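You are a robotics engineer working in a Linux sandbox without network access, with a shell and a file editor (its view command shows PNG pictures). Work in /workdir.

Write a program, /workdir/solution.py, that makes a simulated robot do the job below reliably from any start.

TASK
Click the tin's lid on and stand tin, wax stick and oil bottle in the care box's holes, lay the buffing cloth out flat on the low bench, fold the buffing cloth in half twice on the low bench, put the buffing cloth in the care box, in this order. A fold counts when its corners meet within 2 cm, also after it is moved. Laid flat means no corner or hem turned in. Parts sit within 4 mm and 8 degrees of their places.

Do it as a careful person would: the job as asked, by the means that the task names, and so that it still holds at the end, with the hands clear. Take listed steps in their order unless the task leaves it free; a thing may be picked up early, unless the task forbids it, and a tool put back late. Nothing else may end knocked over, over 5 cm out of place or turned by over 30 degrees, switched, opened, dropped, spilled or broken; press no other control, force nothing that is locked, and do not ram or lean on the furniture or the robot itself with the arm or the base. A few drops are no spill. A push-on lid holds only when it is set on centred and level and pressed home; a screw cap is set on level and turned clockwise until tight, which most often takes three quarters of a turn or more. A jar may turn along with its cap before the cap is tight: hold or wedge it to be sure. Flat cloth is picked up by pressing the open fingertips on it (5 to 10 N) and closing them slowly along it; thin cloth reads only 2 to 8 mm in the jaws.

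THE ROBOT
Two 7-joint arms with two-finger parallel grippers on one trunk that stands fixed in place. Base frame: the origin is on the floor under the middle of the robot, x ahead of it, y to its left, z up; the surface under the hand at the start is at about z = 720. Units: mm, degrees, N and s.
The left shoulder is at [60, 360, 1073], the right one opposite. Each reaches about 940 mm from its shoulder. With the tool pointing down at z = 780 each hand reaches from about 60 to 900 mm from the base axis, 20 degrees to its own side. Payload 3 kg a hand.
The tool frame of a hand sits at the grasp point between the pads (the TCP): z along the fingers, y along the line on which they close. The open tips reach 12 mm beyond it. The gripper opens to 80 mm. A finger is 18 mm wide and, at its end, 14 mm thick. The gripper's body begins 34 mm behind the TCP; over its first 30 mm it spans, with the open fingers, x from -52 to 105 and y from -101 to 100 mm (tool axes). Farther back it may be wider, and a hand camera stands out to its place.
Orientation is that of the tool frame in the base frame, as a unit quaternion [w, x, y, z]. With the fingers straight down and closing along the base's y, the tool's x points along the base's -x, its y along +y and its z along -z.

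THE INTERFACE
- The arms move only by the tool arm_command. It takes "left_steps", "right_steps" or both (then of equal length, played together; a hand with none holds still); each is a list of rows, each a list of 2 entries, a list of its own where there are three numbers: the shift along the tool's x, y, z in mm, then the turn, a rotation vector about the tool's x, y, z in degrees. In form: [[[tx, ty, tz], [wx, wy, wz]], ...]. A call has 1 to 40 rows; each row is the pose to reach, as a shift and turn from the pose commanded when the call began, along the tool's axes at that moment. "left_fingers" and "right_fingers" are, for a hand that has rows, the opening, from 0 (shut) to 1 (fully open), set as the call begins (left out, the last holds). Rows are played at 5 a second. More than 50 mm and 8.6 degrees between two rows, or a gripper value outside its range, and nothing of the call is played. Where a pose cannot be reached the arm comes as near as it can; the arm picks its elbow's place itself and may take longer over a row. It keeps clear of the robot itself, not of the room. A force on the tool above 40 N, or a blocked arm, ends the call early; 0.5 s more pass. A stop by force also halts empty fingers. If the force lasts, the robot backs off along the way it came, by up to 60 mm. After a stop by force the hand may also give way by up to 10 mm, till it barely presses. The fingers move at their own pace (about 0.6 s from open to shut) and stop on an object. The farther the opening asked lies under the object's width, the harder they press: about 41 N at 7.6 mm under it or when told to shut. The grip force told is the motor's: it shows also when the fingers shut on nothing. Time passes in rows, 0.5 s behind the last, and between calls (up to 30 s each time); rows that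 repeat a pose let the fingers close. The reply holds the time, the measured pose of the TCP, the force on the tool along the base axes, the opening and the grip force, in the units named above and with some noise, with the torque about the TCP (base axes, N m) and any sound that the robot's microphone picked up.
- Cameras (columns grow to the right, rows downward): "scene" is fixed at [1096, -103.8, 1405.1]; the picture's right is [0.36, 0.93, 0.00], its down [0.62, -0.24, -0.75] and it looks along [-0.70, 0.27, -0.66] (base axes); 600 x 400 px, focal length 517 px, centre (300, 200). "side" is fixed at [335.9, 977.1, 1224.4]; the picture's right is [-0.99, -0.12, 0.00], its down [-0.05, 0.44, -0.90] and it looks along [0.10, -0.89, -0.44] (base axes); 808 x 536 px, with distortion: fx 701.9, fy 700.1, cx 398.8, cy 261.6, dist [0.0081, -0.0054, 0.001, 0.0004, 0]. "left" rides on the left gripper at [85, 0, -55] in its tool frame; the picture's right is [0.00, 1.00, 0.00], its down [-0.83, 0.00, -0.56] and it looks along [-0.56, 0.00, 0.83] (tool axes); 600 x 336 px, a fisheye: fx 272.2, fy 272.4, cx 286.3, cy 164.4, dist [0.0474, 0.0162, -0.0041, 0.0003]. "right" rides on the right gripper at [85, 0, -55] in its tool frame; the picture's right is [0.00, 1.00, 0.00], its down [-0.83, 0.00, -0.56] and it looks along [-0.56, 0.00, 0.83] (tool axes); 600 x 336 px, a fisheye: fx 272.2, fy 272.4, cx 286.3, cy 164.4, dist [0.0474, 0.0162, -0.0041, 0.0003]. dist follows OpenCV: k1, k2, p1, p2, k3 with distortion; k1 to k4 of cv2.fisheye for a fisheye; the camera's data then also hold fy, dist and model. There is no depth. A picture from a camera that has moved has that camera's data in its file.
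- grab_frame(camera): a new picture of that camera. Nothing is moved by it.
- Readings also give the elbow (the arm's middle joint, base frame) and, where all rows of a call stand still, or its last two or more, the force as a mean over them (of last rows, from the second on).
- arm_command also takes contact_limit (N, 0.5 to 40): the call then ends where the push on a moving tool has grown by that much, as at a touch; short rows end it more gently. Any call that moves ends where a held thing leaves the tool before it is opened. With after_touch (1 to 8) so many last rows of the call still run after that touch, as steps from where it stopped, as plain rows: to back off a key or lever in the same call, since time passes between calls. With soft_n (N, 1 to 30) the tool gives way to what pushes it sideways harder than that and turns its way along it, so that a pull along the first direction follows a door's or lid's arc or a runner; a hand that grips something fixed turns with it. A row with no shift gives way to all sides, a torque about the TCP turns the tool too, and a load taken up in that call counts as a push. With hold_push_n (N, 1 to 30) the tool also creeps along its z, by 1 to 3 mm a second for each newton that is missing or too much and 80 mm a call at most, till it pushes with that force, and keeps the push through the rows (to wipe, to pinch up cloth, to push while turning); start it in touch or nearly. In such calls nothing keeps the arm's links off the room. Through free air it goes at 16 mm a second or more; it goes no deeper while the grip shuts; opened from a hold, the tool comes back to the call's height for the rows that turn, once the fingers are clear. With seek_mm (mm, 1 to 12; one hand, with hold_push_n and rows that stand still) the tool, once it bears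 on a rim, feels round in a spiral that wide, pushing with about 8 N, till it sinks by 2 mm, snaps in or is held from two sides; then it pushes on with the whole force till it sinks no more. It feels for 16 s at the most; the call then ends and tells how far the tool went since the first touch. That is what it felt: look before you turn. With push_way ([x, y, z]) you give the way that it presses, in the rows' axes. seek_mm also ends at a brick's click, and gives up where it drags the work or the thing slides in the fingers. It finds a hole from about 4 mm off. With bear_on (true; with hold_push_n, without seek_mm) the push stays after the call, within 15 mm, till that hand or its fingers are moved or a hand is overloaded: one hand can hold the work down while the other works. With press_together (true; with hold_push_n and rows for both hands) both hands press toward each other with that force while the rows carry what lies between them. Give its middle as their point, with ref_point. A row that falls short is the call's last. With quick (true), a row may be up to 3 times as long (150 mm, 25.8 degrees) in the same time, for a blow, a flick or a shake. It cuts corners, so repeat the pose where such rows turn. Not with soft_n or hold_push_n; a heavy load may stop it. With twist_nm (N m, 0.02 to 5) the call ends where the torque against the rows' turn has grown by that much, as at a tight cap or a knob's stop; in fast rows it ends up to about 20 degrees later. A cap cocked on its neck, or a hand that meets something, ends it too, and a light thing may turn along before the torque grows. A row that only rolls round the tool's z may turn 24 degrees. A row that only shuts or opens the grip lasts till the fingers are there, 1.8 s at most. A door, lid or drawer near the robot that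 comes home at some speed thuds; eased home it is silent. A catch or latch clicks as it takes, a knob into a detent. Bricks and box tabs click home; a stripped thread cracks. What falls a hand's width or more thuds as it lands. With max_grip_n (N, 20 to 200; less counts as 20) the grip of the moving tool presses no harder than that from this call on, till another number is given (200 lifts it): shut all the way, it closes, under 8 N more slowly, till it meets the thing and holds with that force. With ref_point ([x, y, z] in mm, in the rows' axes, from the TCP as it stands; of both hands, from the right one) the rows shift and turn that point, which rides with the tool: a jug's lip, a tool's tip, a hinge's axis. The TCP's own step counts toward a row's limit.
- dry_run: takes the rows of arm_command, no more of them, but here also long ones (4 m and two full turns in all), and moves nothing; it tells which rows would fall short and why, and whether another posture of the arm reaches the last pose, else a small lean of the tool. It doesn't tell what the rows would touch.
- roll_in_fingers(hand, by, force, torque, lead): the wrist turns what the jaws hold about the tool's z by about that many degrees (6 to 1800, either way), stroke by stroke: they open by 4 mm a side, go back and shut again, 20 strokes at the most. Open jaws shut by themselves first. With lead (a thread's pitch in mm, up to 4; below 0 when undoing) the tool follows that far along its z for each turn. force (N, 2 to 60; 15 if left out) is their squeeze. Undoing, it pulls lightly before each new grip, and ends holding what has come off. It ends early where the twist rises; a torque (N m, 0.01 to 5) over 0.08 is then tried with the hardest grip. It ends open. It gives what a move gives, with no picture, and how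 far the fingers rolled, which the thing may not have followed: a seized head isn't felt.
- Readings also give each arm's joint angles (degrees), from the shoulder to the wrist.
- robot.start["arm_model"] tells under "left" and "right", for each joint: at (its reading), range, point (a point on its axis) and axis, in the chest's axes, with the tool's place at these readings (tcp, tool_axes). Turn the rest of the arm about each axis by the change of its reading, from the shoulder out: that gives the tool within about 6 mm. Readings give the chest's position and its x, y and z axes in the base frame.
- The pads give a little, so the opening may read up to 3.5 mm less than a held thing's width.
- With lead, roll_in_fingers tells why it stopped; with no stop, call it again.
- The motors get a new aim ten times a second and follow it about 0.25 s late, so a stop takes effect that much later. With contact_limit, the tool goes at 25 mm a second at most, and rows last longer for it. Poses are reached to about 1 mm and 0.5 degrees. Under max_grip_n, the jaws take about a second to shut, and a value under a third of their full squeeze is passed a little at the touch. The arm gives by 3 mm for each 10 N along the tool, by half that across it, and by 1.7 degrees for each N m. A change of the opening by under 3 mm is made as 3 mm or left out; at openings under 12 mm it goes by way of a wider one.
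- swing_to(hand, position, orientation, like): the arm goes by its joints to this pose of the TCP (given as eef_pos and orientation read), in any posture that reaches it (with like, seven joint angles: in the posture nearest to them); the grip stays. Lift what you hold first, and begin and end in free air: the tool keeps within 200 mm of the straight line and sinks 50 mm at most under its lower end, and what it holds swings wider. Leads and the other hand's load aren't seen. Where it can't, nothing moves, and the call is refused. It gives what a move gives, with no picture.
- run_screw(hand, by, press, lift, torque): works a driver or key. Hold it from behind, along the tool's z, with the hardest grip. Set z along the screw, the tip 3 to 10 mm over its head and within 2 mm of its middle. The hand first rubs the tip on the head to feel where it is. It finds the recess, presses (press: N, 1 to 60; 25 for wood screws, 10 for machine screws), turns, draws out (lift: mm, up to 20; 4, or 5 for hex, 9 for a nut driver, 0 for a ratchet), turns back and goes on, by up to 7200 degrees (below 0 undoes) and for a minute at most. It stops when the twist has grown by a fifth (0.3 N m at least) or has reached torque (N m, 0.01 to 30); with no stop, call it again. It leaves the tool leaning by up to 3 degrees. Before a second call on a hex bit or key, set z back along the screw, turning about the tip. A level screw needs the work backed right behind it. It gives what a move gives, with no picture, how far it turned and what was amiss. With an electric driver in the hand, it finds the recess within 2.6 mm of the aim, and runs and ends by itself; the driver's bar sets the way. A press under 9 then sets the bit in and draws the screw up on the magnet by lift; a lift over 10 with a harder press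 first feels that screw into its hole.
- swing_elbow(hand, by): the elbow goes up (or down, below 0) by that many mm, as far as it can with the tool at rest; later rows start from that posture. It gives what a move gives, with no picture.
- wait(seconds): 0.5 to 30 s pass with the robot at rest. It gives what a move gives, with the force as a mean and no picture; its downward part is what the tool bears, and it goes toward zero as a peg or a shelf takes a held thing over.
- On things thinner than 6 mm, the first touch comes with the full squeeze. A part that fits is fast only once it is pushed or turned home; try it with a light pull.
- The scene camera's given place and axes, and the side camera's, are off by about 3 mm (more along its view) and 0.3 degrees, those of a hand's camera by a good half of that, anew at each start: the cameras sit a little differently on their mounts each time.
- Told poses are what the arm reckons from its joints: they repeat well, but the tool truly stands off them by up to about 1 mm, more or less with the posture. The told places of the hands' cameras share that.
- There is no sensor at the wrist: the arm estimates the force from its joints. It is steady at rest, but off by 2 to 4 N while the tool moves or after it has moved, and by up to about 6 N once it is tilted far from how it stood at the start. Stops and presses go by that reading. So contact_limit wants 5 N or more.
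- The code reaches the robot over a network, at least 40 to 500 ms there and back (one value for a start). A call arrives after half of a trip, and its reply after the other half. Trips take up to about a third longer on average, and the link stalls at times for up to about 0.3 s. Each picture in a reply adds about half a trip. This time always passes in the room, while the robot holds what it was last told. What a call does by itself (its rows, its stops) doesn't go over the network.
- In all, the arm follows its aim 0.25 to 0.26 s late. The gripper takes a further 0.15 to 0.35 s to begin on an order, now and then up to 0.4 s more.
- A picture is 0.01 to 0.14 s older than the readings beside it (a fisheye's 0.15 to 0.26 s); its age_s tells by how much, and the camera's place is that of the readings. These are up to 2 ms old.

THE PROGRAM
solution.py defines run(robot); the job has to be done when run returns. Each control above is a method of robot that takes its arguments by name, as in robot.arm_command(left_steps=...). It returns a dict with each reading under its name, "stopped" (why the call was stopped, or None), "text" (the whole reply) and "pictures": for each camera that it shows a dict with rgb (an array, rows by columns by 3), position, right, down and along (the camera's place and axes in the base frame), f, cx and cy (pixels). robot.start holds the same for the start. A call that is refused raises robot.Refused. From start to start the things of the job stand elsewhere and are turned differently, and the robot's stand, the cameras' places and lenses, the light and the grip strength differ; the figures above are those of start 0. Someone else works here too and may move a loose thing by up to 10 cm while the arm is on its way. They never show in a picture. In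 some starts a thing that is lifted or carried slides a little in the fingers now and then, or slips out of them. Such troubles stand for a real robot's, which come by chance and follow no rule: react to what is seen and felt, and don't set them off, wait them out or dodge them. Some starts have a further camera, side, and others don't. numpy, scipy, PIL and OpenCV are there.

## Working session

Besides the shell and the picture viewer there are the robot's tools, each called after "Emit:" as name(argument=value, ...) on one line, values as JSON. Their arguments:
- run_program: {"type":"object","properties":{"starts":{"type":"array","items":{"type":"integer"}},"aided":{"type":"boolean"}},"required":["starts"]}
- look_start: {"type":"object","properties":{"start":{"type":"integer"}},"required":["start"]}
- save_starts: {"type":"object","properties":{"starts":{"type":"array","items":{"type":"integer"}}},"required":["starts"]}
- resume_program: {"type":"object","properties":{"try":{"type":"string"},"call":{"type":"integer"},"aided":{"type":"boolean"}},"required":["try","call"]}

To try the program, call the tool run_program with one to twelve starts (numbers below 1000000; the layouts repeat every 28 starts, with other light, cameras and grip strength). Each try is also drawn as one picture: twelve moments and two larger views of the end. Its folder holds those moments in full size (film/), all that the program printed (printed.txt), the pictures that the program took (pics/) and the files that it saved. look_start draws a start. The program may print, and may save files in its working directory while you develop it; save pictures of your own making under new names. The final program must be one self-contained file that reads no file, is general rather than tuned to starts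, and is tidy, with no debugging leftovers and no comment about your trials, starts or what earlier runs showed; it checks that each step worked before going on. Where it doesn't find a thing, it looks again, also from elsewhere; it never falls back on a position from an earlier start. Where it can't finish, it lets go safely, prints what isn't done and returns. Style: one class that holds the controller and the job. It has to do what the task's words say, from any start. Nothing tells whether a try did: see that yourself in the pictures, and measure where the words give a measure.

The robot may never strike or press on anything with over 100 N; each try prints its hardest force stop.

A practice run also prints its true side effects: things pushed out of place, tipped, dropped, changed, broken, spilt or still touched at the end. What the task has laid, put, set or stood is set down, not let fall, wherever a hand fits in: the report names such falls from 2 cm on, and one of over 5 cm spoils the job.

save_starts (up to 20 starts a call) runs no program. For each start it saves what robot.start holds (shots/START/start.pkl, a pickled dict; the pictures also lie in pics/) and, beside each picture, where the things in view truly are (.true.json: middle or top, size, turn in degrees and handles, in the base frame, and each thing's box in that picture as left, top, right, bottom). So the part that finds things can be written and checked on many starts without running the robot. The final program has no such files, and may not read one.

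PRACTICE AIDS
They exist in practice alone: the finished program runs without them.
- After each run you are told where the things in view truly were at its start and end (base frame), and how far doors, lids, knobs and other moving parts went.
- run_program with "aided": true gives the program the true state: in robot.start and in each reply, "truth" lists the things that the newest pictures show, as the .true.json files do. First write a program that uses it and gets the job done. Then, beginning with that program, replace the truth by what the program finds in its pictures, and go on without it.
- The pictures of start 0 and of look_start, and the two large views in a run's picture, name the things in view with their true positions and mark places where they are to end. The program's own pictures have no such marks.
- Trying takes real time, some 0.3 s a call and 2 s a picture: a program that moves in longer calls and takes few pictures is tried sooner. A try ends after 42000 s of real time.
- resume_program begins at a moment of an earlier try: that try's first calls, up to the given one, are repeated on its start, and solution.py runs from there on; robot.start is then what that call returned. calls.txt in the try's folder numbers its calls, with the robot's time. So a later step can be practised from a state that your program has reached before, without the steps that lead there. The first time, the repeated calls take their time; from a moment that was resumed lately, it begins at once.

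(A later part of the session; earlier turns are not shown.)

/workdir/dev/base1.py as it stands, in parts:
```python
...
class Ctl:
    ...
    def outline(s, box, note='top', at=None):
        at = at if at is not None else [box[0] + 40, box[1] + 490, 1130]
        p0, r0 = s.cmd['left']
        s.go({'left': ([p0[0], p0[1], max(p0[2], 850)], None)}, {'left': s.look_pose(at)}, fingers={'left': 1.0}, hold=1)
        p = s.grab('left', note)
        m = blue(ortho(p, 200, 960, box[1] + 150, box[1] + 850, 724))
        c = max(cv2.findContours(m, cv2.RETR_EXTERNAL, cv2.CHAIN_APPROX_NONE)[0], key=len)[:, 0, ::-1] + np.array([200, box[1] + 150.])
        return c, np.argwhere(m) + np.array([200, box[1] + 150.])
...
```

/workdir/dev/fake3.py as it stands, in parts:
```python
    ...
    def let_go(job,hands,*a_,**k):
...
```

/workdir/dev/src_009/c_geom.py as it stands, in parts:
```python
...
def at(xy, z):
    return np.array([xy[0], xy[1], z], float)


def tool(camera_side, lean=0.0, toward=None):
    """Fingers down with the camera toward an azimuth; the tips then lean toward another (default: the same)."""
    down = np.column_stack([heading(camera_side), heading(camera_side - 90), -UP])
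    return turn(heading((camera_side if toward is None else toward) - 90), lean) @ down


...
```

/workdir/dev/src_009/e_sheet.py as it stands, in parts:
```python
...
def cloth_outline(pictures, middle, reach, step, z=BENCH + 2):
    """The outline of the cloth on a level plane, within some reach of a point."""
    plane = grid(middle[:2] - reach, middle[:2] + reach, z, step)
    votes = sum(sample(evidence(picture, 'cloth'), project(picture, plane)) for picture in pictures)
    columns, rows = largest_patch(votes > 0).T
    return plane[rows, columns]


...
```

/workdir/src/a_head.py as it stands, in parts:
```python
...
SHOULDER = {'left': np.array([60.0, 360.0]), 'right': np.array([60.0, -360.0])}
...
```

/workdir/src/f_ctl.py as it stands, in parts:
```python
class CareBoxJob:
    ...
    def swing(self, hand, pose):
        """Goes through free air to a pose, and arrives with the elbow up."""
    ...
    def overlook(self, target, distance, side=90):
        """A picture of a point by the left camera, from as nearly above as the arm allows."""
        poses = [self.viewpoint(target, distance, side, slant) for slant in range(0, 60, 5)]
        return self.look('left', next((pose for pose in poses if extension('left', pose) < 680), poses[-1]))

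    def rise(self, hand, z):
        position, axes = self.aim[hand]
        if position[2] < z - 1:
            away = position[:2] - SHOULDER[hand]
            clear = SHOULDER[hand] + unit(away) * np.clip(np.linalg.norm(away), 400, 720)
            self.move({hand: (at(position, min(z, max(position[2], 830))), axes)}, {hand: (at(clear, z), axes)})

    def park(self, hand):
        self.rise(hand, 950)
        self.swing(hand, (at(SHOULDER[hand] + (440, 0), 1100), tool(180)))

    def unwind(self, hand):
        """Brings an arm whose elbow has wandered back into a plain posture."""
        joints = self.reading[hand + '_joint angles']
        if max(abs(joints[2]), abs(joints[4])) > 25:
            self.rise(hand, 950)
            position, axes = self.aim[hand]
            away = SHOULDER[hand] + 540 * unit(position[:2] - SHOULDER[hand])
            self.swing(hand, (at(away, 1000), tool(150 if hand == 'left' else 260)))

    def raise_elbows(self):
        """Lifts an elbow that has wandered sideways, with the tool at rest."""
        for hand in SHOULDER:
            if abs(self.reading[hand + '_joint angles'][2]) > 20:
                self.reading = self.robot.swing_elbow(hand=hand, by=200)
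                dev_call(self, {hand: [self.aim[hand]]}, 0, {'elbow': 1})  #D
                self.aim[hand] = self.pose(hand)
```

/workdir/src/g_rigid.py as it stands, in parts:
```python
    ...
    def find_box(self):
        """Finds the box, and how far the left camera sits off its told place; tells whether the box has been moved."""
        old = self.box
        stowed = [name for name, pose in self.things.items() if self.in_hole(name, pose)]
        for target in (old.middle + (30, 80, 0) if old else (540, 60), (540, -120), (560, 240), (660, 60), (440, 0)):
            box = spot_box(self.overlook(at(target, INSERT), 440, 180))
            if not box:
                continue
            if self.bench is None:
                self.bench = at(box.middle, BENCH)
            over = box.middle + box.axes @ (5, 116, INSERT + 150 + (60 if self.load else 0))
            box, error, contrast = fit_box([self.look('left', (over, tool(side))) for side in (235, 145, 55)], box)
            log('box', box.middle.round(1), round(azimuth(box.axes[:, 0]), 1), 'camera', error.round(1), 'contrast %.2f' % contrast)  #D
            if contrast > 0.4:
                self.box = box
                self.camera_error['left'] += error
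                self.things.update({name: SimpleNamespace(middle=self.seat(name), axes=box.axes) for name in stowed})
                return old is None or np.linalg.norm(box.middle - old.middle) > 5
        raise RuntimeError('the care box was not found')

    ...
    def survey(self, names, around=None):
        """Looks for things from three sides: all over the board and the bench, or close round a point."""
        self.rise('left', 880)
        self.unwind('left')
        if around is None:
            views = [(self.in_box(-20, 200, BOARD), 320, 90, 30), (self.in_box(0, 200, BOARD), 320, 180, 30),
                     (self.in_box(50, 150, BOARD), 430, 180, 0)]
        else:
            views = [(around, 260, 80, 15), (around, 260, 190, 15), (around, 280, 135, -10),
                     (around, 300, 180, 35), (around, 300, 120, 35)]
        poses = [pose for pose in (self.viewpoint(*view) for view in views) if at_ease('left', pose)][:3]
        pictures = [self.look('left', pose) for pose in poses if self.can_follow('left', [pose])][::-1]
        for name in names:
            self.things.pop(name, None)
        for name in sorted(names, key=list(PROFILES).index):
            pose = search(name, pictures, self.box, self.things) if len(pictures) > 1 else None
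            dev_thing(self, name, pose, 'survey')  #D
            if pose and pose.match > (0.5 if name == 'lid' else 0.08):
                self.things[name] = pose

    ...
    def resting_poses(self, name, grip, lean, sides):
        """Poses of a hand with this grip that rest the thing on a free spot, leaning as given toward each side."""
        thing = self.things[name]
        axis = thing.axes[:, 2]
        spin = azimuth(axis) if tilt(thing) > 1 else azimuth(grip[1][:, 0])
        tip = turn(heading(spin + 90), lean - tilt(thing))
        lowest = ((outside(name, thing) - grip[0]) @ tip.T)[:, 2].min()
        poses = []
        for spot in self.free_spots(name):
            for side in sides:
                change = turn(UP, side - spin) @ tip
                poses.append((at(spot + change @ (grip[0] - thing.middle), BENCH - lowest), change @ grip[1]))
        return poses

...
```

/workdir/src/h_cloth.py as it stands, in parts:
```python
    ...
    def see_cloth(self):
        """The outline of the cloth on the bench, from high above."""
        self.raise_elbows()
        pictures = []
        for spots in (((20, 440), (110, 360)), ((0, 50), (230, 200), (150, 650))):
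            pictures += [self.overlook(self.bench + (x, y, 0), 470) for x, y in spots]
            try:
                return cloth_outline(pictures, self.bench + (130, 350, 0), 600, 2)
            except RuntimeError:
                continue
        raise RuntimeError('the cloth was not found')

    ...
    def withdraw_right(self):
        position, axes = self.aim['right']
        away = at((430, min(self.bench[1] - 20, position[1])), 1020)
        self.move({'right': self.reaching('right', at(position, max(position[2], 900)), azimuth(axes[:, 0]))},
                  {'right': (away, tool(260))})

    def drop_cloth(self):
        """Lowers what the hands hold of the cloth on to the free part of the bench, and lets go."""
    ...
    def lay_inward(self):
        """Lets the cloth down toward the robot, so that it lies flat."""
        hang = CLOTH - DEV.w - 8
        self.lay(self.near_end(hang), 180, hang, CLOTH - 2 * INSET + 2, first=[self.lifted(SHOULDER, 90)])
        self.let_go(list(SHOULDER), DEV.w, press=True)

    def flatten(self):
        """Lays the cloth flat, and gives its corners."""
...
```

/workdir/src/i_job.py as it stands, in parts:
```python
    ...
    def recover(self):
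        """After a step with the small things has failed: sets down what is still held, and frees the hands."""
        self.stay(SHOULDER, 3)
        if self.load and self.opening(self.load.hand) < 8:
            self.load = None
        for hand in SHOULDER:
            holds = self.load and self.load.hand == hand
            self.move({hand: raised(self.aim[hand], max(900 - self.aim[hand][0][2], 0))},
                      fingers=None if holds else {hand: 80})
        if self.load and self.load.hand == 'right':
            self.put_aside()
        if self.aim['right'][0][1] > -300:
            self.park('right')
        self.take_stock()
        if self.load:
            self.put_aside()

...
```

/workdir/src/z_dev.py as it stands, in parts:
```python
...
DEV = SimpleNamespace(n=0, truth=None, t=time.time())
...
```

```bash
cd /workdir && for s in 2 9; do echo == $s; cut -c1-230 runs/010_start$s/log.txt | head -120; done | head -200
```

```text
== 2
  #1 r t=2.3 rt=4 n=1 swing at [ 500. -360. 1100.] err [ 0.  -0.4  0.5] 0.3 F [0. 0. 1.] op 79.9 J [0, -20, 0, 135, 0, 64, 0]  
  #2 l t=6.8 rt=16 n=18  at [ 520.  422. 1097.] err [ 0.  -0.1  0.4] 0.2 F [-1.  2. -1.] op 79.9 J [-10, -14, 13, 133, -34, 67, -72]  
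  #3 l t=8.7 rt=21 n=5  at [ 610.  341. 1097.] err [ 0.2 -0.2  0.1] 0.2 F [-3.  3. -1.] op 79.9 J [-6, 4, 18, 113, -35, 76, -64]  
  sheet area 0.19 [122. 146. 184. 161.] stray 0
    corner [430. 420.] angle 107 [0. 0.]
    corner [410. 540.] angle 96 [0. 0.]
   chose 0 gap 8.0 side 143
  #5 l t=12.2 rt=30 n=11  at [573. 417. 900.] err [-0.3  0.8  0.1] 0.2 F [-1.  0.  0.] op 79.9 J [-16, 10, 10, 134, -3, 36, -41]  
  #6 l t=14.4 rt=35 n=7  at [573. 416. 880.] err [-0.3  0.2  0.1] 0.3 F [-1.  3.  1.] op 79.9 J [-16, 13, 10, 134, -4, 34, -40]  
  #7 l t=16.7 rt=41 n=7  at [573. 416. 880.] err [-0.2  0.2  0.1] 0.3 F [-1.  3.  1.] op 79.9 J [-16, 13, 10, 134, -4, 34, -40]  
  #8 l t=18.0 rt=44 n=2  at [573. 416. 880.] err [-0.2  0.2  0.1] 0.3 F [-1.  3.  1.] op 79.9 J [-16, 13, 10, 134, -4, 34, -40]  
  #9 l t=19.3 rt=48 n=2  at [573. 416. 898.] err [ 0.   0.2 -0.1] 0.3 F [-2.  1. -0.] op 79.9 J [-16, 10, 10, 134, -3, 36, -41]  
  #10 l t=24.8 rt=60 n=23  at [ 480.  360. 1400.] err [0. 0. 0.] 0.2 F [-3.  1.  0.] op 79.9 J [-10, -15, 8, 85, 2, 110, -92]  
  #10 r t=24.8 rt=60 n=23  at [ 434.   88. 1118.] err [ 2.1  0.3 -1.1] 0.3 F [-2.  1. -4.] op 79.9 J [48, -8, 1, 133, 83, 25, -100]  
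  #11 l t=26.9 rt=65 n=6  at [ 480.  360. 1398.] err [ 0.2  0.4 -0.1] 0.2 F [-4.  1. -0.] op 79.9 J [-10, -15, 7, 86, 2, 110, -92]  
  #11 r t=26.9 rt=65 n=6  at [ 528.  177. 1023.] err [-0.6  0.6 -0.6] 0.2 F [-1.  1. -3.] op 79.9 J [44, 22, -1, 106, 79, 42, -111]  
  #12 r t=28.4 rt=67 n=3  at [ 528.  177. 1024.] err [-0.4  0.5 -0.4] 0.0 F [-1.  1. -3.] op 79.9 J [44, 22, -1, 106, 79, 42, -111]  
  #13 r t=32.3 rt=77 n=15  at [ 388.  228. 1024.] err [-0.1  0.3 -0. ] 0.1 F [-1.  1. -2.] op 79.9 J [112, 33, -50, 101, 157, -7, -124]  
  #14 r t=35.0 rt=83 n=9  at [ 453.  187. 1023.] err [ 0.3  0.5 -0.7] 0.2 F [-1.  1. -3.] op 79.9 J [82, 17, -26, 115, 114, 16, -117]  
    tip [510. 340. 988.] miss 0.0
  #15 r t=37.9 rt=89 n=10  at [ 511.  343. 1001.] err [ 0.1 -0.3  0.1] 0.3 F [-1.  1. -3.] op 79.9 J [72, 45, -23, 87, 148, 52, -142]  
  #16 r t=39.4 rt=93 n=3  at [ 510.  343. 1001.] err [-0.4 -0.1 -0.1] 0.2 F [-0.  1. -4.] op 79.9 J [72, 45, -23, 87, 148, 52, -142]  
  #17 r t=43.8 rt=103 n=17  at [ 659.  326. 1077.] err [-0.2  0.5  0.3] 0.2 F [-1.  0. -2.] op 79.9 J [72, 67, -53, 47, 64, 36, -51]  
  #17 l t=43.8 rt=103 n=17  at [ 739.  701. 1077.] err [-0.3 -0.1 -0.1] 0.1 F [-2.  1.  0.] op 79.9 J [-24, 42, -4, 56, 3, 80, -130]  
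  #18 r t=45.6 rt=109 n=1 elbow at [ 659.  326. 1077.] err [-0.1  0.4  0.2] 0.1 F [-1.  2. -2.] op 79.9 J [62, 58, -25, 50, 33, 28, -43]  {'right hand out of reach, approached as far as the arm can': 'row 1'}
  #19 r t=50.7 rt=120 n=21  at [355. 326. 880.] err [ 0.3  0.  -0.5] 0.4 F [-1. -0.  2.] op 79.9 J [83, 50, -23, 74, 20, 59, -21]  
  #19 l t=50.7 rt=120 n=21  at [435. 701. 880.] err [-0.1  0.3  0.4] 0.2 F [ 1.  1. -0.] op 79.9 J [-34, 12, -8, 136, 3, 32, -146]  
== take_next_corner
  #20 l t=52.0 rt=123 n=2  at [436. 701. 880.] err [0.  0.3 0.4] 0.1 F [1. 1. 0.] op 79.9 J [-34, 12, -8, 136, 3, 32, -146]  
  #21 l t=53.7 rt=126 n=4  at [435. 701. 951.] err [-0.1  0.   0.6] 0.1 F [-2.  2. -1.] op 79.9 J [-33, 3, -9, 135, 0, 42, -145]  
  #22 l t=56.2 rt=130 n=8  at [ 592.  555. 1042.] err [-0.1 -0.3  0. ] 0.1 F [-1.  2. -1.] op 79.9 J [-19, 3, 3, 121, -17, 53, -97]  
    corner [640. 510.] angle 76 [0. 0.]
    apex [640. 510. 722.] from held 339 length 399
  #23 l t=59.3 rt=136 n=11  at [610. 531. 880.] err [-0.   0.6  0.5] 0.2 F [-2.  2. -1.] op 79.9 J [-29, 21, 12, 122, -6, 38, -160]  
  #24 r t=60.7 rt=139 n=1 elbow at [355. 326. 879.] err [ 0.4 -0.4 -0.7] 0.3 F [-1.  1.  0.] op 79.9 J [77, 49, -15, 74, 13, 58, -17]  {'right hand out of reach, approached as far as the arm can': 'row 1'}
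    corner [640. 510.] angle 76 [0. 0.]
  #25 l t=62.8 rt=144 n=6  at [610. 531. 880.] err [-0.1  0.6  0.5] 0.1 F [-2.  2. -1.] op 79.9 J [-29, 21, 12, 122, -6, 38, -160]  
  #26 l t=65.1 rt=148 n=7  at [610. 531. 880.] err [-0.1  0.6  0.5] 0.1 F [-2.  2. -1.] op 79.9 J [-29, 21, 12, 122, -6, 38, -160]  
  #27 l t=66.4 rt=151 n=2  at [610. 531. 880.] err [-0.1  0.6  0.5] 0.1 F [-2.  2. -1.] op 79.9 J [-29, 21, 12, 122, -6, 38, -160]  
  #28 l t=67.7 rt=155 n=2  at [610. 531. 898.] err [-0.6  0.6 -0.4] 0.2 F [-3.  2. -1.] op 79.9 J [-29, 19, 12, 122, -6, 40, -160]  
  #29 l t=71.1 rt=162 n=12  at [ 415.  611. 1082.] err [-0.4  0.4 -0.2] 0.2 F [-3.  2. -1.] op 79.9 J [-42, -20, 6, 138, 2, 62, -127]  
  #29 r t=71.1 rt=162 n=12  at [ 415.  326. 1082.] err [ 0.  -0.1 -0.1] 0.4 F [-1.  0. -2.] op 79.9 J [69, 45, -12, 51, 9, 81, -31]  
  #30 l t=74.2 rt=169 n=11  at [ 415.  666. 1082.] err [ 0.1 -0.1  0.3] 0.2 F [-3.  1.  0.] op 79.9 J [-43, -14, 2, 132, 1, 62, -131]  
    span 330
  #31 r t=76.2 rt=173 n=4  at [ 335.  326. 1087.] err [ 0.3  0.2 -0.2] 0.2 F [-2. -0. -0.] op 79.9 J [77, 39, -14, 61, 9, 82, -26]  
  #31 l t=76.2 rt=173 n=4  at [ 335.  656. 1087.] err [-0.3  0.2 -0.2] 0.0 F [-1.  1.  0.] op 79.9 J [-47, -26, 0, 143, 0, 63, -137]  
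  #32 r t=81.9 rt=185 n=24  at [534. 326. 880.] err [-0.5  0.  -0.4] 0.3 F [-1.  1. -0.] op 79.9 J [54, 58, -1, 62, 22, 42, -50]  
  #32 l t=81.9 rt=185 n=24  at [534. 656. 880.] err [-0.7 -0.4  0.1] 0.2 F [-1.  1.  1.] op 79.9 J [-40, 18, 8, 126, -4, 36, -119]  
== lay_outward
  #33 l t=83.2 rt=188 n=2  at [535. 656. 880.] err [-0.4 -0.2  0.4] 0.0 F [-1.  0.  1.] op 79.9 J [-40, 18, 8, 125, -4, 36, -119]  
  #33 r t=83.2 rt=188 n=2  at [534. 326. 880.] err [-0.6  0.1 -0.4] 0.4 F [-2. -0.  0.] op 79.9 J [54, 58, -1, 62, 22, 42, -50]  
  #34 l t=84.9 rt=192 n=4  at [535. 656. 950.] err [-0.1  0.   0. ] 0.2 F [-0.  2. -0.] op 79.9 J [-41, 11, 9, 124, -2, 46, -120]  
  #34 r t=84.9 rt=192 n=4  at [535. 326. 950.] err [ 0.1 -0.1 -0.5] 0.4 F [-2.  0. -0.] op 79.9 J [54, 53, -1, 62, 20, 48, -48]  
  #35 r t=88.6 rt=199 n=10  at [4.31e+02 1.00e+00 1.02e+03] err [0.6 1.2 0.4] 0.2 F [-0.  1.  1.] op 79.9 J [62, -2, -18, 128, -1, 53, -35]  
  #36 l t=91.2 rt=206 n=9  at [ 520.  422. 1097.] err [-0.4 -0.  -0.1] 0.2 F [-2.  2.  1.] op 79.9 J [-25, -16, 27, 134, -30, 64, -75]  
  #37 l t=93.1 rt=211 n=5  at [ 610.  342. 1096.] err [ 0.2 -0.1 -0.4] 0.3 F [-2.  4. -2.] op 79.9 J [-21, 4, 34, 113, -36, 76, -64]  
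  sheet area 0.56 [345. 200. 345. 200.] stray 0
    corner [375. 316.] angle 90 [0. 0.]
    corner [375. 661.] angle 90 [0. 0.]
  #38 r t=97.4 rt=223 n=13  at [408. 330. 880.] err [0.1 0.2 0.2] 0.2 F [0. 0. 0.] op 79.9 J [69, 55, -9, 62, 8, 63, -30]  
  #38 l t=97.4 rt=223 n=13  at [408. 647. 880.] err [0.1 0.1 0. ] 0.2 F [-2.  0.  1.] op 79.9 J [-45, 4, 5, 147, -1, 29, -129]  
    corner [375. 316.] angle 90 [0. 0.]
    corner [375. 661.] angle 90 [0. 0.]
  #39 r t=99.5 rt=229 n=6  at [408. 330. 880.] err [0.2 0.1 0. ] 0.2 F [0. 0. 0.] op 79.9 J [69, 55, -9, 62, 8, 63, -30]  
  #39 l t=99.5 rt=229 n=6  at [408. 647. 880.] err [0.1 0.1 0.1] 0.2 F [-1.  0.  1.] op 79.9 J [-45, 4, 5, 147, -1, 29, -129]  
  #40 r t=101.8 rt=235 n=7  at [408. 330. 880.] err [0.1 0.2 0. ] 0.2 F [0. 0. 0.] op 79.9 J [69, 55, -9, 62, 8, 63, -30]  
  #40 l t=101.8 rt=235 n=7  at [408. 647. 880.] err [0.1 0.1 0.1] 0.2 F [-1.  0.  1.] op 79.9 J [-45, 4, 5, 147, -1, 29, -129]  
  #41 r t=103.1 rt=238 n=2  at [408. 330. 880.] err [0.2 0.1 0. ] 0.2 F [0. 0. 0.] op 79.9 J [69, 55, -9, 62, 8, 63, -30]  
  #41 l t=103.1 rt=238 n=2  at [408. 647. 880.] err [0.1 0.1 0.1] 0.2 F [-1.  0.  1.] op 79.9 J [-45, 4, 5, 147, -1, 29, -129]  
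  #42 r t=104.3 rt=242 n=2  at [408. 330. 898.] err [-0.1 -0.1 -0.5] 0.2 F [ 0. -0.  0.] op 79.9 J [69, 54, -9, 62, 8, 64, -30]  
  #42 l t=104.3 rt=242 n=2  at [408. 647. 898.] err [-0.1  0.   0.5] 0.2 F [-1.  1. -1.] op 79.9 J [-44, 1, 5, 147, 0, 32, -130]  
  #43 l t=108.4 rt=251 n=12  at [ 659.  650. 1044.] err [-0.1  0.5  0.1] 0.2 F [-3.  1.  0.] op 79.9 J [-38, 22, 15, 93, -6, 66, -112]  
  #43 r t=108.4 rt=251 n=12  at [ 659.  327. 1044.] err [-0.4  1.3 -0.5] 0.2 F [-1.  0. -2.] op 79.9 J [53, 58, -8, 51, 11, 25, -46]  
  #44 r t=114.6 rt=265 n=21  at [355. 326. 880.] err [-0.4  0.  -0.5] 0.3 F [-0.  1.  0.] op 79.9 J [73, 49, -8, 74, 8, 58, -27]  
  #44 l t=114.6 rt=265 n=21  at [356. 650. 880.] err [0.6 0.2 0.1] 0.2 F [-0.  2. -0.] op 79.9 J [-47, -1, 2, 154, 0, 27, -135]  
== lay_inward
  #45 l t=116.5 rt=271 n=5  at [356. 650. 880.] err [0.5 0.1 0.1] 0.2 F [-0.  2. -0.] op 79.9 J [-47, -1, 2, 154, 0, 27, -135]  
  #45 r t=116.5 rt=271 n=5  at [355. 326. 880.] err [-0.4  0.  -0.5] 0.3 F [-0.  1.  0.] op 79.9 J [73, 49, -8, 74, 8, 58, -27]  
  #46 l t=117.8 rt=274 n=2  at [356. 650. 880.] err [0.5 0.1 0.1] 0.2 F [-0.  2. -0.] op 79.9 J [-47, -1, 2, 154, 0, 27, -135]  
  #46 r t=117.8 rt=274 n=2  at [355. 326. 880.] err [-0.4  0.  -0.5] 0.3 F [-0.  1.  0.] op 79.9 J [73, 49, -8, 74, 8, 58, -27]  
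  #47 l t=119.6 rt=278 n=4  at [355. 650. 950.] err [-0.4 -0.2  0.2] 0.2 F [-3.  1. -0.] op 79.9 J [-46, -12, 2, 152, 0, 40, -135]  
  #47 r t=119.6 rt=278 n=4  at [355. 326. 950.] err [-0.4  0.   0.4] 0.3 F [-0. -0.  1.] op 79.9 J [72, 44, -8, 72, 6, 65, -26]  
  #48 r t=122.3 rt=285 n=9  at [ 431.    0. 1020.] err [ 0.6  0.1 -0.4] 0.2 F [-2.  1.  1.] op 79.9 J [62, -2, -18, 129, -1, 53, -36]  
  #49 l t=125.2 rt=292 n=10  at [ 520.  422. 1097.] err [ 0.1 -0.1 -0.3] 0.3 F [-1.  2.  1.] op 79.9 J [-42, -20, 42, 134, -24, 62, -80]  
  #50 l t=127.1 rt=296 n=5  at [ 610.  342. 1097.] err [ 0.2  0.1 -0.3] 0.3 F [-2.  2. -0.] op 79.9 J [-40, 6, 54, 112, -38, 78, -62]  
  sheet area 1.00 [350. 350. 350. 350.] stray 0
  #51 r t=130.4 rt=304 n=12  at [502. 326. 880.] err [-0.5  0.2 -0.4] 0.3 F [0. 0. 0.] op 79.9 J [60, 56, -6, 65, 21, 46, -46]  
  #51 l t=130.4 rt=304 n=12  at [502. 648. 880.] err [-0.1  0.5  0.5] 0.2 F [-1.  0.  0.] op 79.9 J [-73, 18, 39, 131, -20, 36, -110]  
  #52 l t=132.0 rt=308 n=1 elbow at [502. 649. 880.] err [-0.1  0.6  0.3] 0.2 F [-3.  2.  0.] op 79.9 J [-54, 15, 20, 132, -9, 35, -117]  {'left hand out of reach, approached as far as the arm can': 'row 1'}
    corner [327. 312.] angle 90 [0. 0.]
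    corner [677. 312.] angle 90 [0. 0.]
    corner [327. 662.] angle 90 [0. 0.]
    corner [677. 662.] angle 90 [0. 0.]
  #53 r t=134.1 rt=313 n=6  at [502. 326. 880.] err [-0.1 -0.2 -0.4] 0.3 F [-0.  1. -1.] op 79.9 J [60, 57, -7, 63, 19, 49, -44]  
  #53 l t=134.1 rt=313 n=6  at [502. 648. 880.] err [ 0.  -0.4  0.4] 0.3 F [-3.  2. -0.] op 79.9 J [-54, 15, 20, 132, -9, 35, -116]  
  #54 r t=136.4 rt=319 n=7  at [502. 326. 880.] err [ 0.  -0.1 -0.2] 0.3 F [-1.  1. -1.] op 79.9 J [60, 57, -7, 63, 19, 49, -44]  
  #54 l t=136.4 rt=319 n=7  at [502. 648. 880.] err [ 0.  -0.4  0.4] 0.3 F [-3.  2. -0.] op 79.9 J [-54, 15, 20, 132, -9, 35, -116]  
  #55 r t=137.7 rt=322 n=2  at [502. 326. 880.] err [ 0.  -0.2 -0.2] 0.3 F [-0.  1. -1.] op 79.9 J [60, 57, -7, 63, 19, 49, -44]  
  #55 l t=137.7 rt=322 n=2  at [502. 648. 880.] err [ 0.  -0.4  0.4] 0.3 F [-3.  2. -0.] op 79.9 J [-54, 15, 20, 132, -9, 35, -116]  
  #56 r t=138.9 rt=325 n=2  at [502. 326. 897.] err [-0.1 -0.1 -0.6] 0.3 F [-0.  1. -2.] op 79.9 J [60, 55, -7, 63, 19, 50, -44]  
  #56 l t=138.9 rt=325 n=2  at [502. 647. 898.] err [ 0.4 -0.7 -0.5] 0.4 F [-2.  3. -1.] op 79.9 J [-54, 13, 21, 132, -8, 37, -117]  
  #57 r t=146.4 rt=339 n=24  at [335. 494. 906.] err [ 0.2 -0.5 -0.2] 0.4 F [-2.  1. -2.] op 79.9 J [83, 68, -20, 51, 32, 24, 58]  
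  #57 l t=146.4 rt=339 n=24  at [659. 495. 906.] err [ 0.3 -0.2  0.1] 0.3 F [-2.  2.  2.] op 79.9 J [17, 27, -32, 112, 19, 46, -205]  
  #58 l t=147.6 rt=343 n=1 elbow at [659. 495. 906.] err [ 0.3 -0.1  0.1] 0.3 F [-2.  2.  2.] op 79.9 J [17, 27, -32, 112, 19, 46, -205]  {'left hand out of reach, approached as far as the arm can': 'row 1'}
  #59 r t=151.1 rt=352 n=13  at [335. 330. 880.] err [-0.3  0.4 -0.1] 0.1 F [-1.  1.  0.] op 79.9 J [87, 51, -27, 75, 24, 60, 57]  
  #59 l t=151.1 rt=352 n=13  at [660. 330. 880.] err [ 0.6  0.  -0.4] 0.4 F [-2.  2. -1.] op 79.9 J [29, 27, -27, 116, 18, 42, -189]  
  #60 l t=152.8 rt=357 n=4  at [660. 302. 879.] err [ 0.5  0.2 -0.6] 0.4 F [-1.  2. -0.] op 79.9 J [32, 27, -28, 115, 18, 42, -186]  
  #60 r t=152.8 rt=357 n=4  at [335. 302. 880.] err [ 0.1 -0.1  0. ] 0.1 F [-2.  3. -0.] op 79.9 J [89, 46, -28, 84, 24, 56, 55]  
== fold_once
  #61 l t=154.1 rt=360 n=2  at [660. 302. 879.] err [ 0.5  0.1 -0.6] 0.4 F [-1.  2. -0.] op 79.9 J [32, 27, -28, 115, 19, 42, -187]  
  #61 r t=154.1 rt=360 n=2  at [335. 302. 880.] err [ 0.3 -0.2 -0.2] 0.2 F [-2.  2. -0.] op 79.9 J [89, 46, -28, 84, 24, 56, 55]  
  #62 l t=155.8 rt=365 n=4  at [660. 302. 949.] err [ 0.5  0.3 -1. ] 0.4 F [-2.  3. -2.] op 79.9 J [34, 20, -30, 114, 13, 50, -183]  
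  #62 r t=155.8 rt=365 n=4  at [335. 302. 950.] err [-0.2 -0.2 -0.3] 0.2 F [-0.  2.  0.] op 79.9 J [89, 40, -29, 83, 21, 62, 56]  
  #63 r t=158.8 rt=371 n=11  at [ 430.   -0. 1020.] err [ 0.2 -0.2  0.3] 0.3 F [-2.  1.  1.] op 79.9 J [76, -2, -32, 129, -1, 53, -35]  
  #64 l t=160.0 rt=373 n=1 elbow at [660. 302. 949.] err [ 0.5  0.4 -0.8] 0.4 F [-2.  3. -0.] op 79.9 J [34, 20, -30, 114, 13, 50, -183]  {'left hand out of reach, approached as far as the arm can': 'row 1'}
  #65 r t=161.2 rt=376 n=1 elbow at [ 430.    0. 1020.] err [0.4 0.1 0.3] 0.2 F [-1.  2.  1.] op 79.9 J [76, -2, -32, 129, -1, 53, -35]  {'right hand out of reach, approached as far as the arm can': 'row 1'}
  #66 l t=165.7 rt=384 n=18  at [ 520.  422. 1096.] err [-0.5  0.3 -0.9] 0.2 F [-2.  2.  0.] op 79.9 J [42, -18, -35, 132, -45, 74, -63]  
  #67 l t=167.6 rt=389 n=5  at [ 610.  341. 1097.] err [ 0.2 -0.3 -0.3] 0.2 F [-2. -0. -2.] op 79.9 J [45, 4, -34, 113, -33, 74, -66]  
  #68 r t=172.9 rt=401 n=11  at [495. 306. 879.] err [-1.2 -0.3 -0.8] 0.4 F [-1.  1. -2.] op 79.9 J [67, 52, -16, 73, 32, 44, -53]  
  #68 l t=172.9 rt=401 n=11  at [497. 438. 879.] err [ 0.6  0.3 -0.8] 0.3 F [-2.  2. -1.] op 79.9 J [-63, 5, 52, 148, -8, 28, -95]  
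== 9
  #1 r t=2.8 rt=6 n=1 swing at [ 501. -359. 1100.] err [1.2 0.6 0. ] 0.2 F [-0.  1. -0.] op 79.9 J [0, -20, 0, 135, 0, 64, 0]  
  #2 l t=7.2 rt=15 n=18  at [ 470.  422. 1097.] err [0.3 0.1 0.5] 0.1 F [ 0.  1. -2.] op 79.9 J [-10, -24, 13, 142, -32, 66, -73]  
  #3 l t=9.1 rt=20 n=5  at [ 560.  342. 1097.] err [ 0.1  0.2 -0.1] 0.1 F [-1. -0. -2.] op 79.9 J [-7, -5, 20, 123, -33, 74, -65]  
  sheet area 0.19 [122. 146. 184. 161.] stray 0
    corner [380. 420.] angle 107 [0. 0.]
    corner [360. 540.] angle 96 [0. 0.]
   chose 0 gap 8.0 side 143
  #5 l t=12.4 rt=29 n=11  at [523. 416. 900.] err [-0.2  0.1 -0.4] 0.4 F [-0. -0.  0.] op 79.9 J [-16, 3, 9, 144, -1, 33, -42]  
  #6 l t=14.6 rt=33 n=7  at [523. 416. 880.] err [0.  0.1 0.4] 0.3 F [ 0.  0. -1.] op 79.9 J [-16, 6, 8, 144, -2, 30, -42]  
  #7 l t=16.8 rt=38 n=7  at [523. 416. 880.] err [0.  0.1 0.3] 0.3 F [ 0.  0. -1.] op 79.9 J [-16, 6, 8, 144, -2, 30, -42]  
  #8 l t=18.1 rt=41 n=2  at [523. 416. 880.] err [0.  0.1 0.3] 0.3 F [ 0.  0. -1.] op 79.9 J [-16, 6, 8, 144, -2, 30, -42]  
  #9 l t=19.3 rt=44 n=2  at [523. 416. 898.] err [-0.1  0.   0.1] 0.3 F [-0. -0. -1.] op 79.9 J [-16, 4, 9, 144, -2, 33, -42]  
  #10 l t=25.4 rt=59 n=23  at [ 480.  360. 1400.] err [-0.4  0.   0.1] 0.3 F [-1. -0. -0.] op 79.9 J [-7, -15, 5, 85, 1, 110, -91]  
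  #10 r t=25.4 rt=59 n=23  at [ 431.   86. 1118.] err [-0.8 -1.  -0.9] 0.2 F [ 1.  0. -1.] op 79.9 J [48, -9, 2, 133, 83, 26, -100]  
  #11 l t=27.4 rt=64 n=6  at [ 480.  360. 1398.] err [0.4 0.5 0.1] 0.3 F [ 1. -1. -0.] op 79.9 J [-7, -15, 5, 86, 1, 110, -91]  
  #11 r t=27.4 rt=64 n=6  at [ 527.  175. 1022.] err [-1.7 -0.9 -1.5] 0.2 F [ 2. -0. -2.] op 79.9 J [44, 22, 0, 106, 79, 41, -111]  
  #12 r t=28.9 rt=67 n=3  at [ 529.  176. 1024.] err [-0.   0.2  0.3] 0.4 F [ 2. -1. -2.] op 79.9 J [43, 22, 0, 106, 79, 42, -110]  
  #13 r t=32.7 rt=76 n=15  at [ 388.  227. 1025.] err [-0.1 -0.4  1. ] 0.3 F [ 1.  1. -1.] op 79.9 J [112, 32, -50, 101, 155, -7, -123]  
  #14 r t=35.3 rt=81 n=9  at [ 454.  186. 1025.] err [ 0.8 -0.5  1. ] 0.1 F [ 2.  1. -2.] op 79.9 J [82, 16, -26, 115, 113, 16, -115]  
    tip [510. 340. 988.] miss 0.0
  #15 r t=38.1 rt=86 n=10  at [ 511.  343. 1001.] err [0.3 0.3 0.1] 0.1 F [ 3. -1. -1.] op 79.9 J [72, 45, -23, 87, 148, 51, -141]  
  #16 r t=39.5 rt=89 n=3  at [ 510.  343. 1001.] err [-0.   0.3  0.2] 0.3 F [ 3.  0. -1.] op 79.9 J [72, 45, -23, 87, 148, 51, -141]  
  #17 r t=43.7 rt=97 n=17  at [ 660.  327. 1077.] err [0.2 0.8 0.2] 0.6 F [ 2.  1. -1.] op 79.9 J [71, 67, -53, 46, 64, 37, -51]  
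  #17 l t=43.7 rt=97 n=17  at [ 740.  701. 1076.] err [-0.3  0.  -0.6] 0.3 F [ 0. -0. -0.] op 79.9 J [-23, 42, -7, 55, 5, 80, -130]  
  #18 r t=45.5 rt=102 n=1 elbow at [ 660.  326. 1076.] err [ 0.5  0.3 -0.7] 0.3 F [ 2.  1. -1.] op 79.9 J [59, 58, -20, 50, 26, 28, -40]  {'right hand out of reach, approached as far as the arm can': 'row 1'}
  #19 r t=51.8 rt=119 n=23  at [305. 326. 881.] err [-0.3  0.5  0.7] 0.1 F [ 0.  1. -1.] op 79.9 J [85, 46, -20, 80, 17, 56, -16]  
  #19 l t=51.8 rt=119 n=23  at [386. 701. 880.] err [ 0.   0.2 -0.3] 0.3 F [ 1.  1. -1.] op 79.9 J [2, 10, -47, 143, 15, 31, -159]  
== take_next_corner
  #20 l t=53.0 rt=122 n=2  at [386. 701. 880.] err [ 0.   0.2 -0.2] 0.3 F [ 1.  1. -1.] op 79.9 J [2, 10, -47, 143, 15, 31, -159]  
  #21 l t=54.6 rt=127 n=4  at [385. 701. 950.] err [-0.2 -0.2 -0.2] 0.1 F [-0. -1. -1.] op 79.9 J [4, -4, -51, 142, -5, 41, -145]  
  #22 l t=57.0 rt=132 n=8  at [ 542.  555. 1042.] err [-0.  -0.3 -0.4] 0.2 F [-1. -0. -1.] op 79.9 J [12, -5, -30, 130, -20, 52, -96]  
    corner [590. 510.] angle 76 [0. 0.]
    apex [590. 510. 722.] from held 339 length 399
  #23 l t=60.0 rt=139 n=11  at [560. 530. 880.] err [-0.4 -0.   0.1] 0.1 F [-1.  0. -1.] op 79.9 J [1, 15, -19, 132, 9, 34, -172]  
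    corner [590. 510.] angle 76 [0. 0.]
  #24 l t=62.0 rt=143 n=6  at [560. 530. 880.] err [-0.4 -0.   0.1] 0.1 F [-1.  0. -1.] op 79.9 J [1, 15, -19, 132, 9, 34, -172]  
  #25 l t=64.2 rt=148 n=7  at [560. 530. 880.] err [-0.4 -0.   0.1] 0.1 F [-1.  0. -1.] op 79.9 J [1, 15, -19, 132, 9, 34, -172]  
  #26 l t=65.5 rt=152 n=2  at [560. 530. 880.] err [-0.4 -0.   0.1] 0.1 F [-1.  0. -1.] op 79.9 J [1, 15, -19, 132, 9, 34, -172]  
  #27 l t=66.8 rt=155 n=2  at [560. 531. 898.] err [-0.4  0.6  0. ] 0.1 F [-0.  0. -2.] op 79.9 J [1, 13, -20, 132, 7, 37, -171]  
  #28 l t=70.0 rt=164 n=12  at [ 365.  611. 1082.] err [-0.3  0.  -0.1] 0.1 F [-0. -0. -0.] op 79.9 J [-15, -30, -22, 144, -12, 64, -119]  
  #28 r t=70.0 rt=164 n=12  at [ 365.  325. 1082.] err [-0.3 -0.6  0.1] 0.1 F [ 1. -0. -1.] op 79.9 J [77, 43, -19, 55, 13, 84, -29]  
  #29 l t=73.1 rt=171 n=11  at [ 365.  666. 1082.] err [-0.1 -0.3  0. ] 0.1 F [-0. -2. -0.] op 79.9 J [-16, -23, -27, 139, -12, 63, -126]  
    span 330
  #30 r t=74.8 rt=174 n=4  at [ 285.  326. 1088.] err [-0.1  0.   0.5] 0.1 F [ 0. -1. -1.] op 79.9 J [86, 34, -21, 69, 12, 79, -24]  
  #30 l t=74.8 rt=174 n=4  at [ 285.  656. 1086.] err [ 0.1  0.  -0.5] 0.1 F [ 0. -1.  0.] op 79.9 J [-21, -37, -28, 147, -18, 67, -127]  
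  #31 l t=76.6 rt=177 n=1 elbow at [ 285.  656. 1087.] err [ 0.3 -0.3 -0.2] 0.1 F [-1. -1.  0.] op 79.9 J [-53, -32, 1, 148, 0, 64, -143]  {'left hand out of reach, approached as far as the arm can': 'row 1'}
  #32 r t=77.7 rt=180 n=1 elbow at [ 285.  326. 1088.] err [0.  0.  0.6] 0.1 F [-0. -1. -1.] op 79.9 J [86, 34, -21, 69, 12, 79, -24]  {'right hand out of reach, approached as far as the arm can': 'row 1'}
  #33 r t=83.7 rt=192 n=25  at [535. 327. 880.] err [-1.1  0.7 -0.2] 0.3 F [ 2. -1. -1.] op 79.9 J [58, 59, -8, 62, 30, 43, -54]  
  #33 l t=83.7 rt=192 n=25  at [535. 656. 880.] err [-0.9 -0.1 -0.2] 0.2 F [ 1. -1.  0.] op 79.9 J [-45, 19, 13, 125, -7, 37, -117]  
== lay_outward
  #34 l t=84.9 rt=196 n=2  at [535. 656. 880.] err [-0.6 -0.2 -0.4] 0.2 F [ 1. -1.  0.] op 79.9 J [-45, 19, 13, 125, -7, 37, -117]  
  #34 r t=84.9 rt=196 n=2  at [535. 326. 880.] err [-0.8  0.5 -0.5] 0.3 F [ 2. -1. -1.] op 79.9 J [58, 59, -8, 62, 30, 43, -54]  
  #35 l t=86.5 rt=199 n=4  at [535. 656. 949.] err [-0.7 -0.1 -0.9] 0.2 F [-1. -0. -2.] op 79.9 J [-46, 11, 14, 124, -4, 46, -119]  
  #35 r t=86.5 rt=199 n=4  at [536. 326. 950.] err [-0.1  0.1 -0.1] 0.2 F [ 1.  0. -1.] op 79.9 J [58, 53, -9, 62, 28, 49, -51]  
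  #36 r t=89.4 rt=204 n=10  at [ 429.    0. 1019.] err [-0.7  0.5 -1.2] 0.5 F [0. 0. 0.] op 79.9 J [71, -2, -26, 129, -1, 52, -35]  
  #37 r t=90.5 rt=208 n=1 elbow at [ 430.    0. 1019.] err [-0.5  0.4 -1.2] 0.3 F [ 1.  1. -0.] op 79.9 J [71, -2, -26, 129, -1, 53, -35]  {'right hand out of reach, approached as far as the arm can': 'row 1'}
  #38 l t=93.1 rt=213 n=9  at [ 469.  422. 1097.] err [-1.   0.4  0.3] 0.2 F [ 1. -0. -2.] op 79.9 J [-32, -29, 33, 143, -22, 62, -82]  
  #39 l t=94.9 rt=217 n=5  at [ 560.  342. 1097.] err [ 0.3  0.3 -0. ] 0.1 F [-1.  1. -2.] op 79.9 J [-34, -7, 46, 123, -30, 72, -67]  
  sheet area 0.56 [345. 200. 345. 200.] stray 0
    corner [325. 316.] angle 90 [0. 0.]
    corner [325. 661.] angle 90 [0. 0.]
  #40 r t=98.3 rt=226 n=13  at [358. 330. 881.] err [-0.1 -0.3  1. ] 0.2 F [ 0. -1. -0.] op 79.9 J [77, 50, -15, 72, 14, 59, -30]  
  #40 l t=98.3 rt=226 n=13  at [357. 647. 880.] err [-1.1  0.3  0. ] 0.2 F [ 0.  0. -1.] op 79.9 J [-48, -1, 4, 154, 0, 27, -134]  
    corner [325. 316.] angle 90 [0. 0.]
    corner [325. 661.] angle 90 [0. 0.]
  #41 r t=100.4 rt=230 n=6  at [358. 330. 881.] err [-0.1 -0.5  1. ] 0.2 F [ 0. -1. -0.] op 79.9 J [77, 50, -15, 72, 14, 59, -30]  
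  #41 l t=100.4 rt=230 n=6  at [357. 647. 880.] err [-1.1  0.1  0.1] 0.2 F [ 0.  0. -1.] op 79.9 J [-48, -1, 4, 154, 0, 27, -134]  
  #42 r t=102.6 rt=234 n=7  at [358. 330. 881.] err [ 0.  -0.5  1. ] 0.2 F [ 0. -1. -0.] op 79.9 J [77, 50, -15, 72, 14, 59, -30]  
  #42 l t=102.6 rt=234 n=7  at [357. 647. 880.] err [-1.1  0.1  0.1] 0.2 F [ 0.  0. -1.] op 79.9 J [-48, -1, 4, 154, 0, 27, -134]  
  #43 r t=103.8 rt=237 n=2  at [358. 330. 881.] err [ 0.  -0.5  1. ] 0.2 F [ 0. -1. -0.] op 79.9 J [77, 50, -15, 72, 14, 59, -30]  
  #43 l t=103.8 rt=237 n=2  at [357. 647. 880.] err [-1.1  0.1  0.1] 0.2 F [ 0.  0. -1.] op 79.9 J [-48, -1, 4, 154, 0, 27, -134]  
  #44 r t=105.0 rt=240 n=2  at [358. 330. 899.] err [-0.2 -0.5  0.7] 0.2 F [ 0.  0. -1.] op 79.9 J [77, 49, -15, 72, 13, 61, -30]  
  #44 l t=105.0 rt=240 n=2  at [357. 647. 898.] err [-0.9  0.2  0. ] 0.2 F [-1.  0. -2.] op 79.9 J [-48, -4, 4, 154, 1, 30, -134]  
  #45 l t=108.5 rt=250 n=13  at [ 658.  650. 1044.] err [-0.3  0.3 -0.5] 0.1 F [-1. -1. -0.] op 79.9 J [-38, 22, 14, 93, -6, 65, -112]  
  #45 r t=108.5 rt=250 n=13  at [ 659.  326. 1043.] err [ 1.   0.2 -0.6] 0.4 F [ 1.  0. -1.] op 79.9 J [56, 59, -14, 51, 19, 26, -49]  
  #46 r t=114.5 rt=265 n=22  at [324. 326. 880.] err [-0.5 -0.4  0.5] 0.5 F [ 1.  0. -1.] op 79.9 J [80, 46, -14, 79, 13, 56, -28]  
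  #46 l t=114.5 rt=265 n=22  at [323. 650. 880.] err [-0.8  0.1  0.1] 0.2 F [ 0.  0. -0.] op 79.9 J [-22, -5, -26, 158, -4, 26, -134]  
== lay_inward
```

```bash
cd /workdir && python - <<'E'
import re
p='src/f_ctl.py'; s=open(p).read()
s=s.replace("""            if abs(self.reading[hand + '_joint angles'][2]) > 20:
""","""            joints = self.reading[hand + '_joint angles']
            if joints[1] > 12 and abs(joints[2]) > 30:
""")
s=s.replace("""    def park(self, hand):
        self.rise(hand, 950)
        self.swing(hand, (at(SHOULDER[hand] + (440, 0), 1100), tool(180)))
""","""    def park(self, hand):
        place = at(SHOULDER[hand] + (440, 0), 1100)
        if np.linalg.norm(self.aim[hand][0] - place) > 10:
            self.rise(hand, 950)
            self.swing(hand, (place, tool(180)))
""")
open(p,'w').write(s)
p='src/h_cloth.py'; s=open(p).read()
s=s.replace("""        self.raise_elbows()
        pictures = []
        for spots in (((20, 440), (110, 360)), ((0, 50), (230, 200), (150, 650))):
            pictures += [self.overlook(self.bench + (x, y, 0), 470) for x, y in spots]
            try:
                return cloth_outline(pictures, self.bench + (130, 350, 0), 600, 2)
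            except RuntimeError:
                continue
""","""        self.unwind('left')
        pictures = []
        for spots in (((20, 440), (110, 360)), ((0, 50), (230, 200), (150, 650))):
            pictures += [self.overlook(self.bench + (x, y, 0), 470) for x, y in spots]
            try:
                return cloth_outline(pictures, self.bench + (130, 350, 0), 600, 2)
            except RuntimeError:
                self.park('right')
""")
s=s.replace("""                  {'right': (away, tool(260))})
""","""                  {'right': (away, tool(260))})
        self.unwind('right')
""")
s=s.replace("""        poses = []
        for end in sorted(""","""        poses = []
        if outline[:, 1].min() < self.bench[1] + 200:
            self.park('right')
        for end in sorted(""")
s=s.replace("""        self.let_go(list(SHOULDER), DEV.w, press=True)
        self.withdraw_right()
""","""        self.let_go(list(SHOULDER), DEV.w, press=True)
        self.park('right')
""")
open(p,'w').write(s)
p='src/g_rigid.py'; s=open(p).read()
s=s.replace("""        old = self.box
        stowed""","""        self.park('right')
        old = self.box
        stowed""")
open(p,'w').write(s)
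E
grep -n "park" src/*.py; grep -n -i "warn" -A2 runs/010_start*/printed.txt | head; dev/build.sh dev/c2.py && VERB=1 NORIGID=1 python -W error dev/fake3.py 2 9 2>&1 | tail -30
```

```text
src/f_ctl.py:131:    def park(self, hand):
src/g_rigid.py:15:        self.park('right')
src/g_rigid.py:209:                self.park('left')
src/g_rigid.py:218:                        self.park(hand)
src/h_cloth.py:17:                self.park('right')
src/h_cloth.py:149:            self.park('right')
src/h_cloth.py:296:        self.park('right')
src/i_job.py:23:            self.park('right')
runs/010_start0/printed.txt:1:solution.py:48: RuntimeWarning: invalid value encountered in divide
runs/010_start0/printed.txt-2-  return np.asarray(v, float) / np.linalg.norm(v)
--
runs/010_start17/printed.txt:1:solution.py:48: RuntimeWarning: invalid value encountered in divide
runs/010_start17/printed.txt-2-  return np.asarray(v, float) / np.linalg.norm(v)
--
runs/010_start2/printed.txt:1:solution.py:48: RuntimeWarning: invalid value encountered in divide
runs/010_start2/printed.txt-2-  return np.asarray(v, float) / np.linalg.norm(v)
--
runs/010_start5/printed.txt:1:solution.py:48: RuntimeWarning: invalid value encountered in divide
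Exception ignored in: <_io.FileIO name='/workdir/shots/9/pics/000_left.true.json' mode='rb' closefd=True>
Traceback (most recent call last):
  File "/workdir/dev/fake2.py", line 12, in __init__
    for t in json.load(open(f))['things']:
ResourceWarning: unclosed file <_io.TextIOWrapper name='/workdir/shots/9/pics/000_left.true.json' mode='r' encoding='UTF-8'>
Exception ignored in: <_io.FileIO name='log9.txt' mode='rb' closefd=True>
Traceback (most recent call last):
  File "/workdir/dev/fake3.py", line 30, in <module>
    print(n,f.box.middle,'t %.0f'%f.t,{k:(o.middle-f.box.middle).round().astype(int).tolist() for k,o in f.obj.items()},'dry fails',open(f'log{n}.txt').read().count('FAIL'))
ResourceWarning: unclosed file <_io.TextIOWrapper name='log9.txt' mode='r' encoding='UTF-8'>
FATAL     self.hang_heap(outline)
    ~~~~~~~~~~~~~~^^^^^^^^^
  File "/workdir/solution.py", line 1106, in hang_heap
    inward = unit(outline[np.linalg.norm(outline - end, axis=1) < 50].mean(0) - end)
  File "/workdir/solution.py", line 48, in unit
    return np.asarray(v, float) / np.linalg.norm(v)
           ~~~~~~~~~~~~~~~~~~~~~^~~~~~~~~~~~~~~~~~~
RuntimeWarning: invalid value encountered in divide

  #43 l t=35.9 rt=0 n=2  at [ 560.  342. 1097.] err [ 0. -0. -0.] 0.0 F [0. 0. 0.] op 80.0 J [13, -5, 1, 123, -34, 74, -63]  {'heard': None}
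  #43 r t=35.9 rt=0 n=2  at [ 500. -360. 1100.] err [ 0. -0.  0.] 0.0 F [0. 0. 0.] op 80 J [0, -20, 0, 135, 0, 64, 0]  {'heard': None}
  #44 l t=37.6 rt=0 n=5  at [ 560.  342. 1097.] err [ 0. -0. -0.] 0.0 F [0. 0. 0.] op 80.0 J [11, -9, -8, 125, -1, 64, -87]  {'heard': None}
  #44 r t=37.6 rt=0 n=5  at [ 500. -360. 1100.] err [ 0. -0.  0.] 0.0 F [0. 0. 0.] op 80.0 J [0, -20, 0, 135, 0, 64, 0]  {'heard': None}
--
   drop_cloth [  -0. -380.] [110. 322.]
   drop_cloth [ -70. -380.] [110. 322.]
2 [500.  20.   0.] t 53 {'open tin': [-113, 285, 747], 'lid': [-12, 218, 743], 'stick': [45, 218, 768], 'bottle': [100, 218, 783]} dry fails 0
   drop_cloth [  50. -380.] [110. 322.]
   drop_cloth [ -20. -380.] [110. 322.]
9 [450.  20.   0.] t 54 {'open tin': [-109, 238, 754], 'lid': [-12, 218, 743], 'stick': [45, 218, 768], 'bottle': [100, 218, 783]} dry fails 0
```

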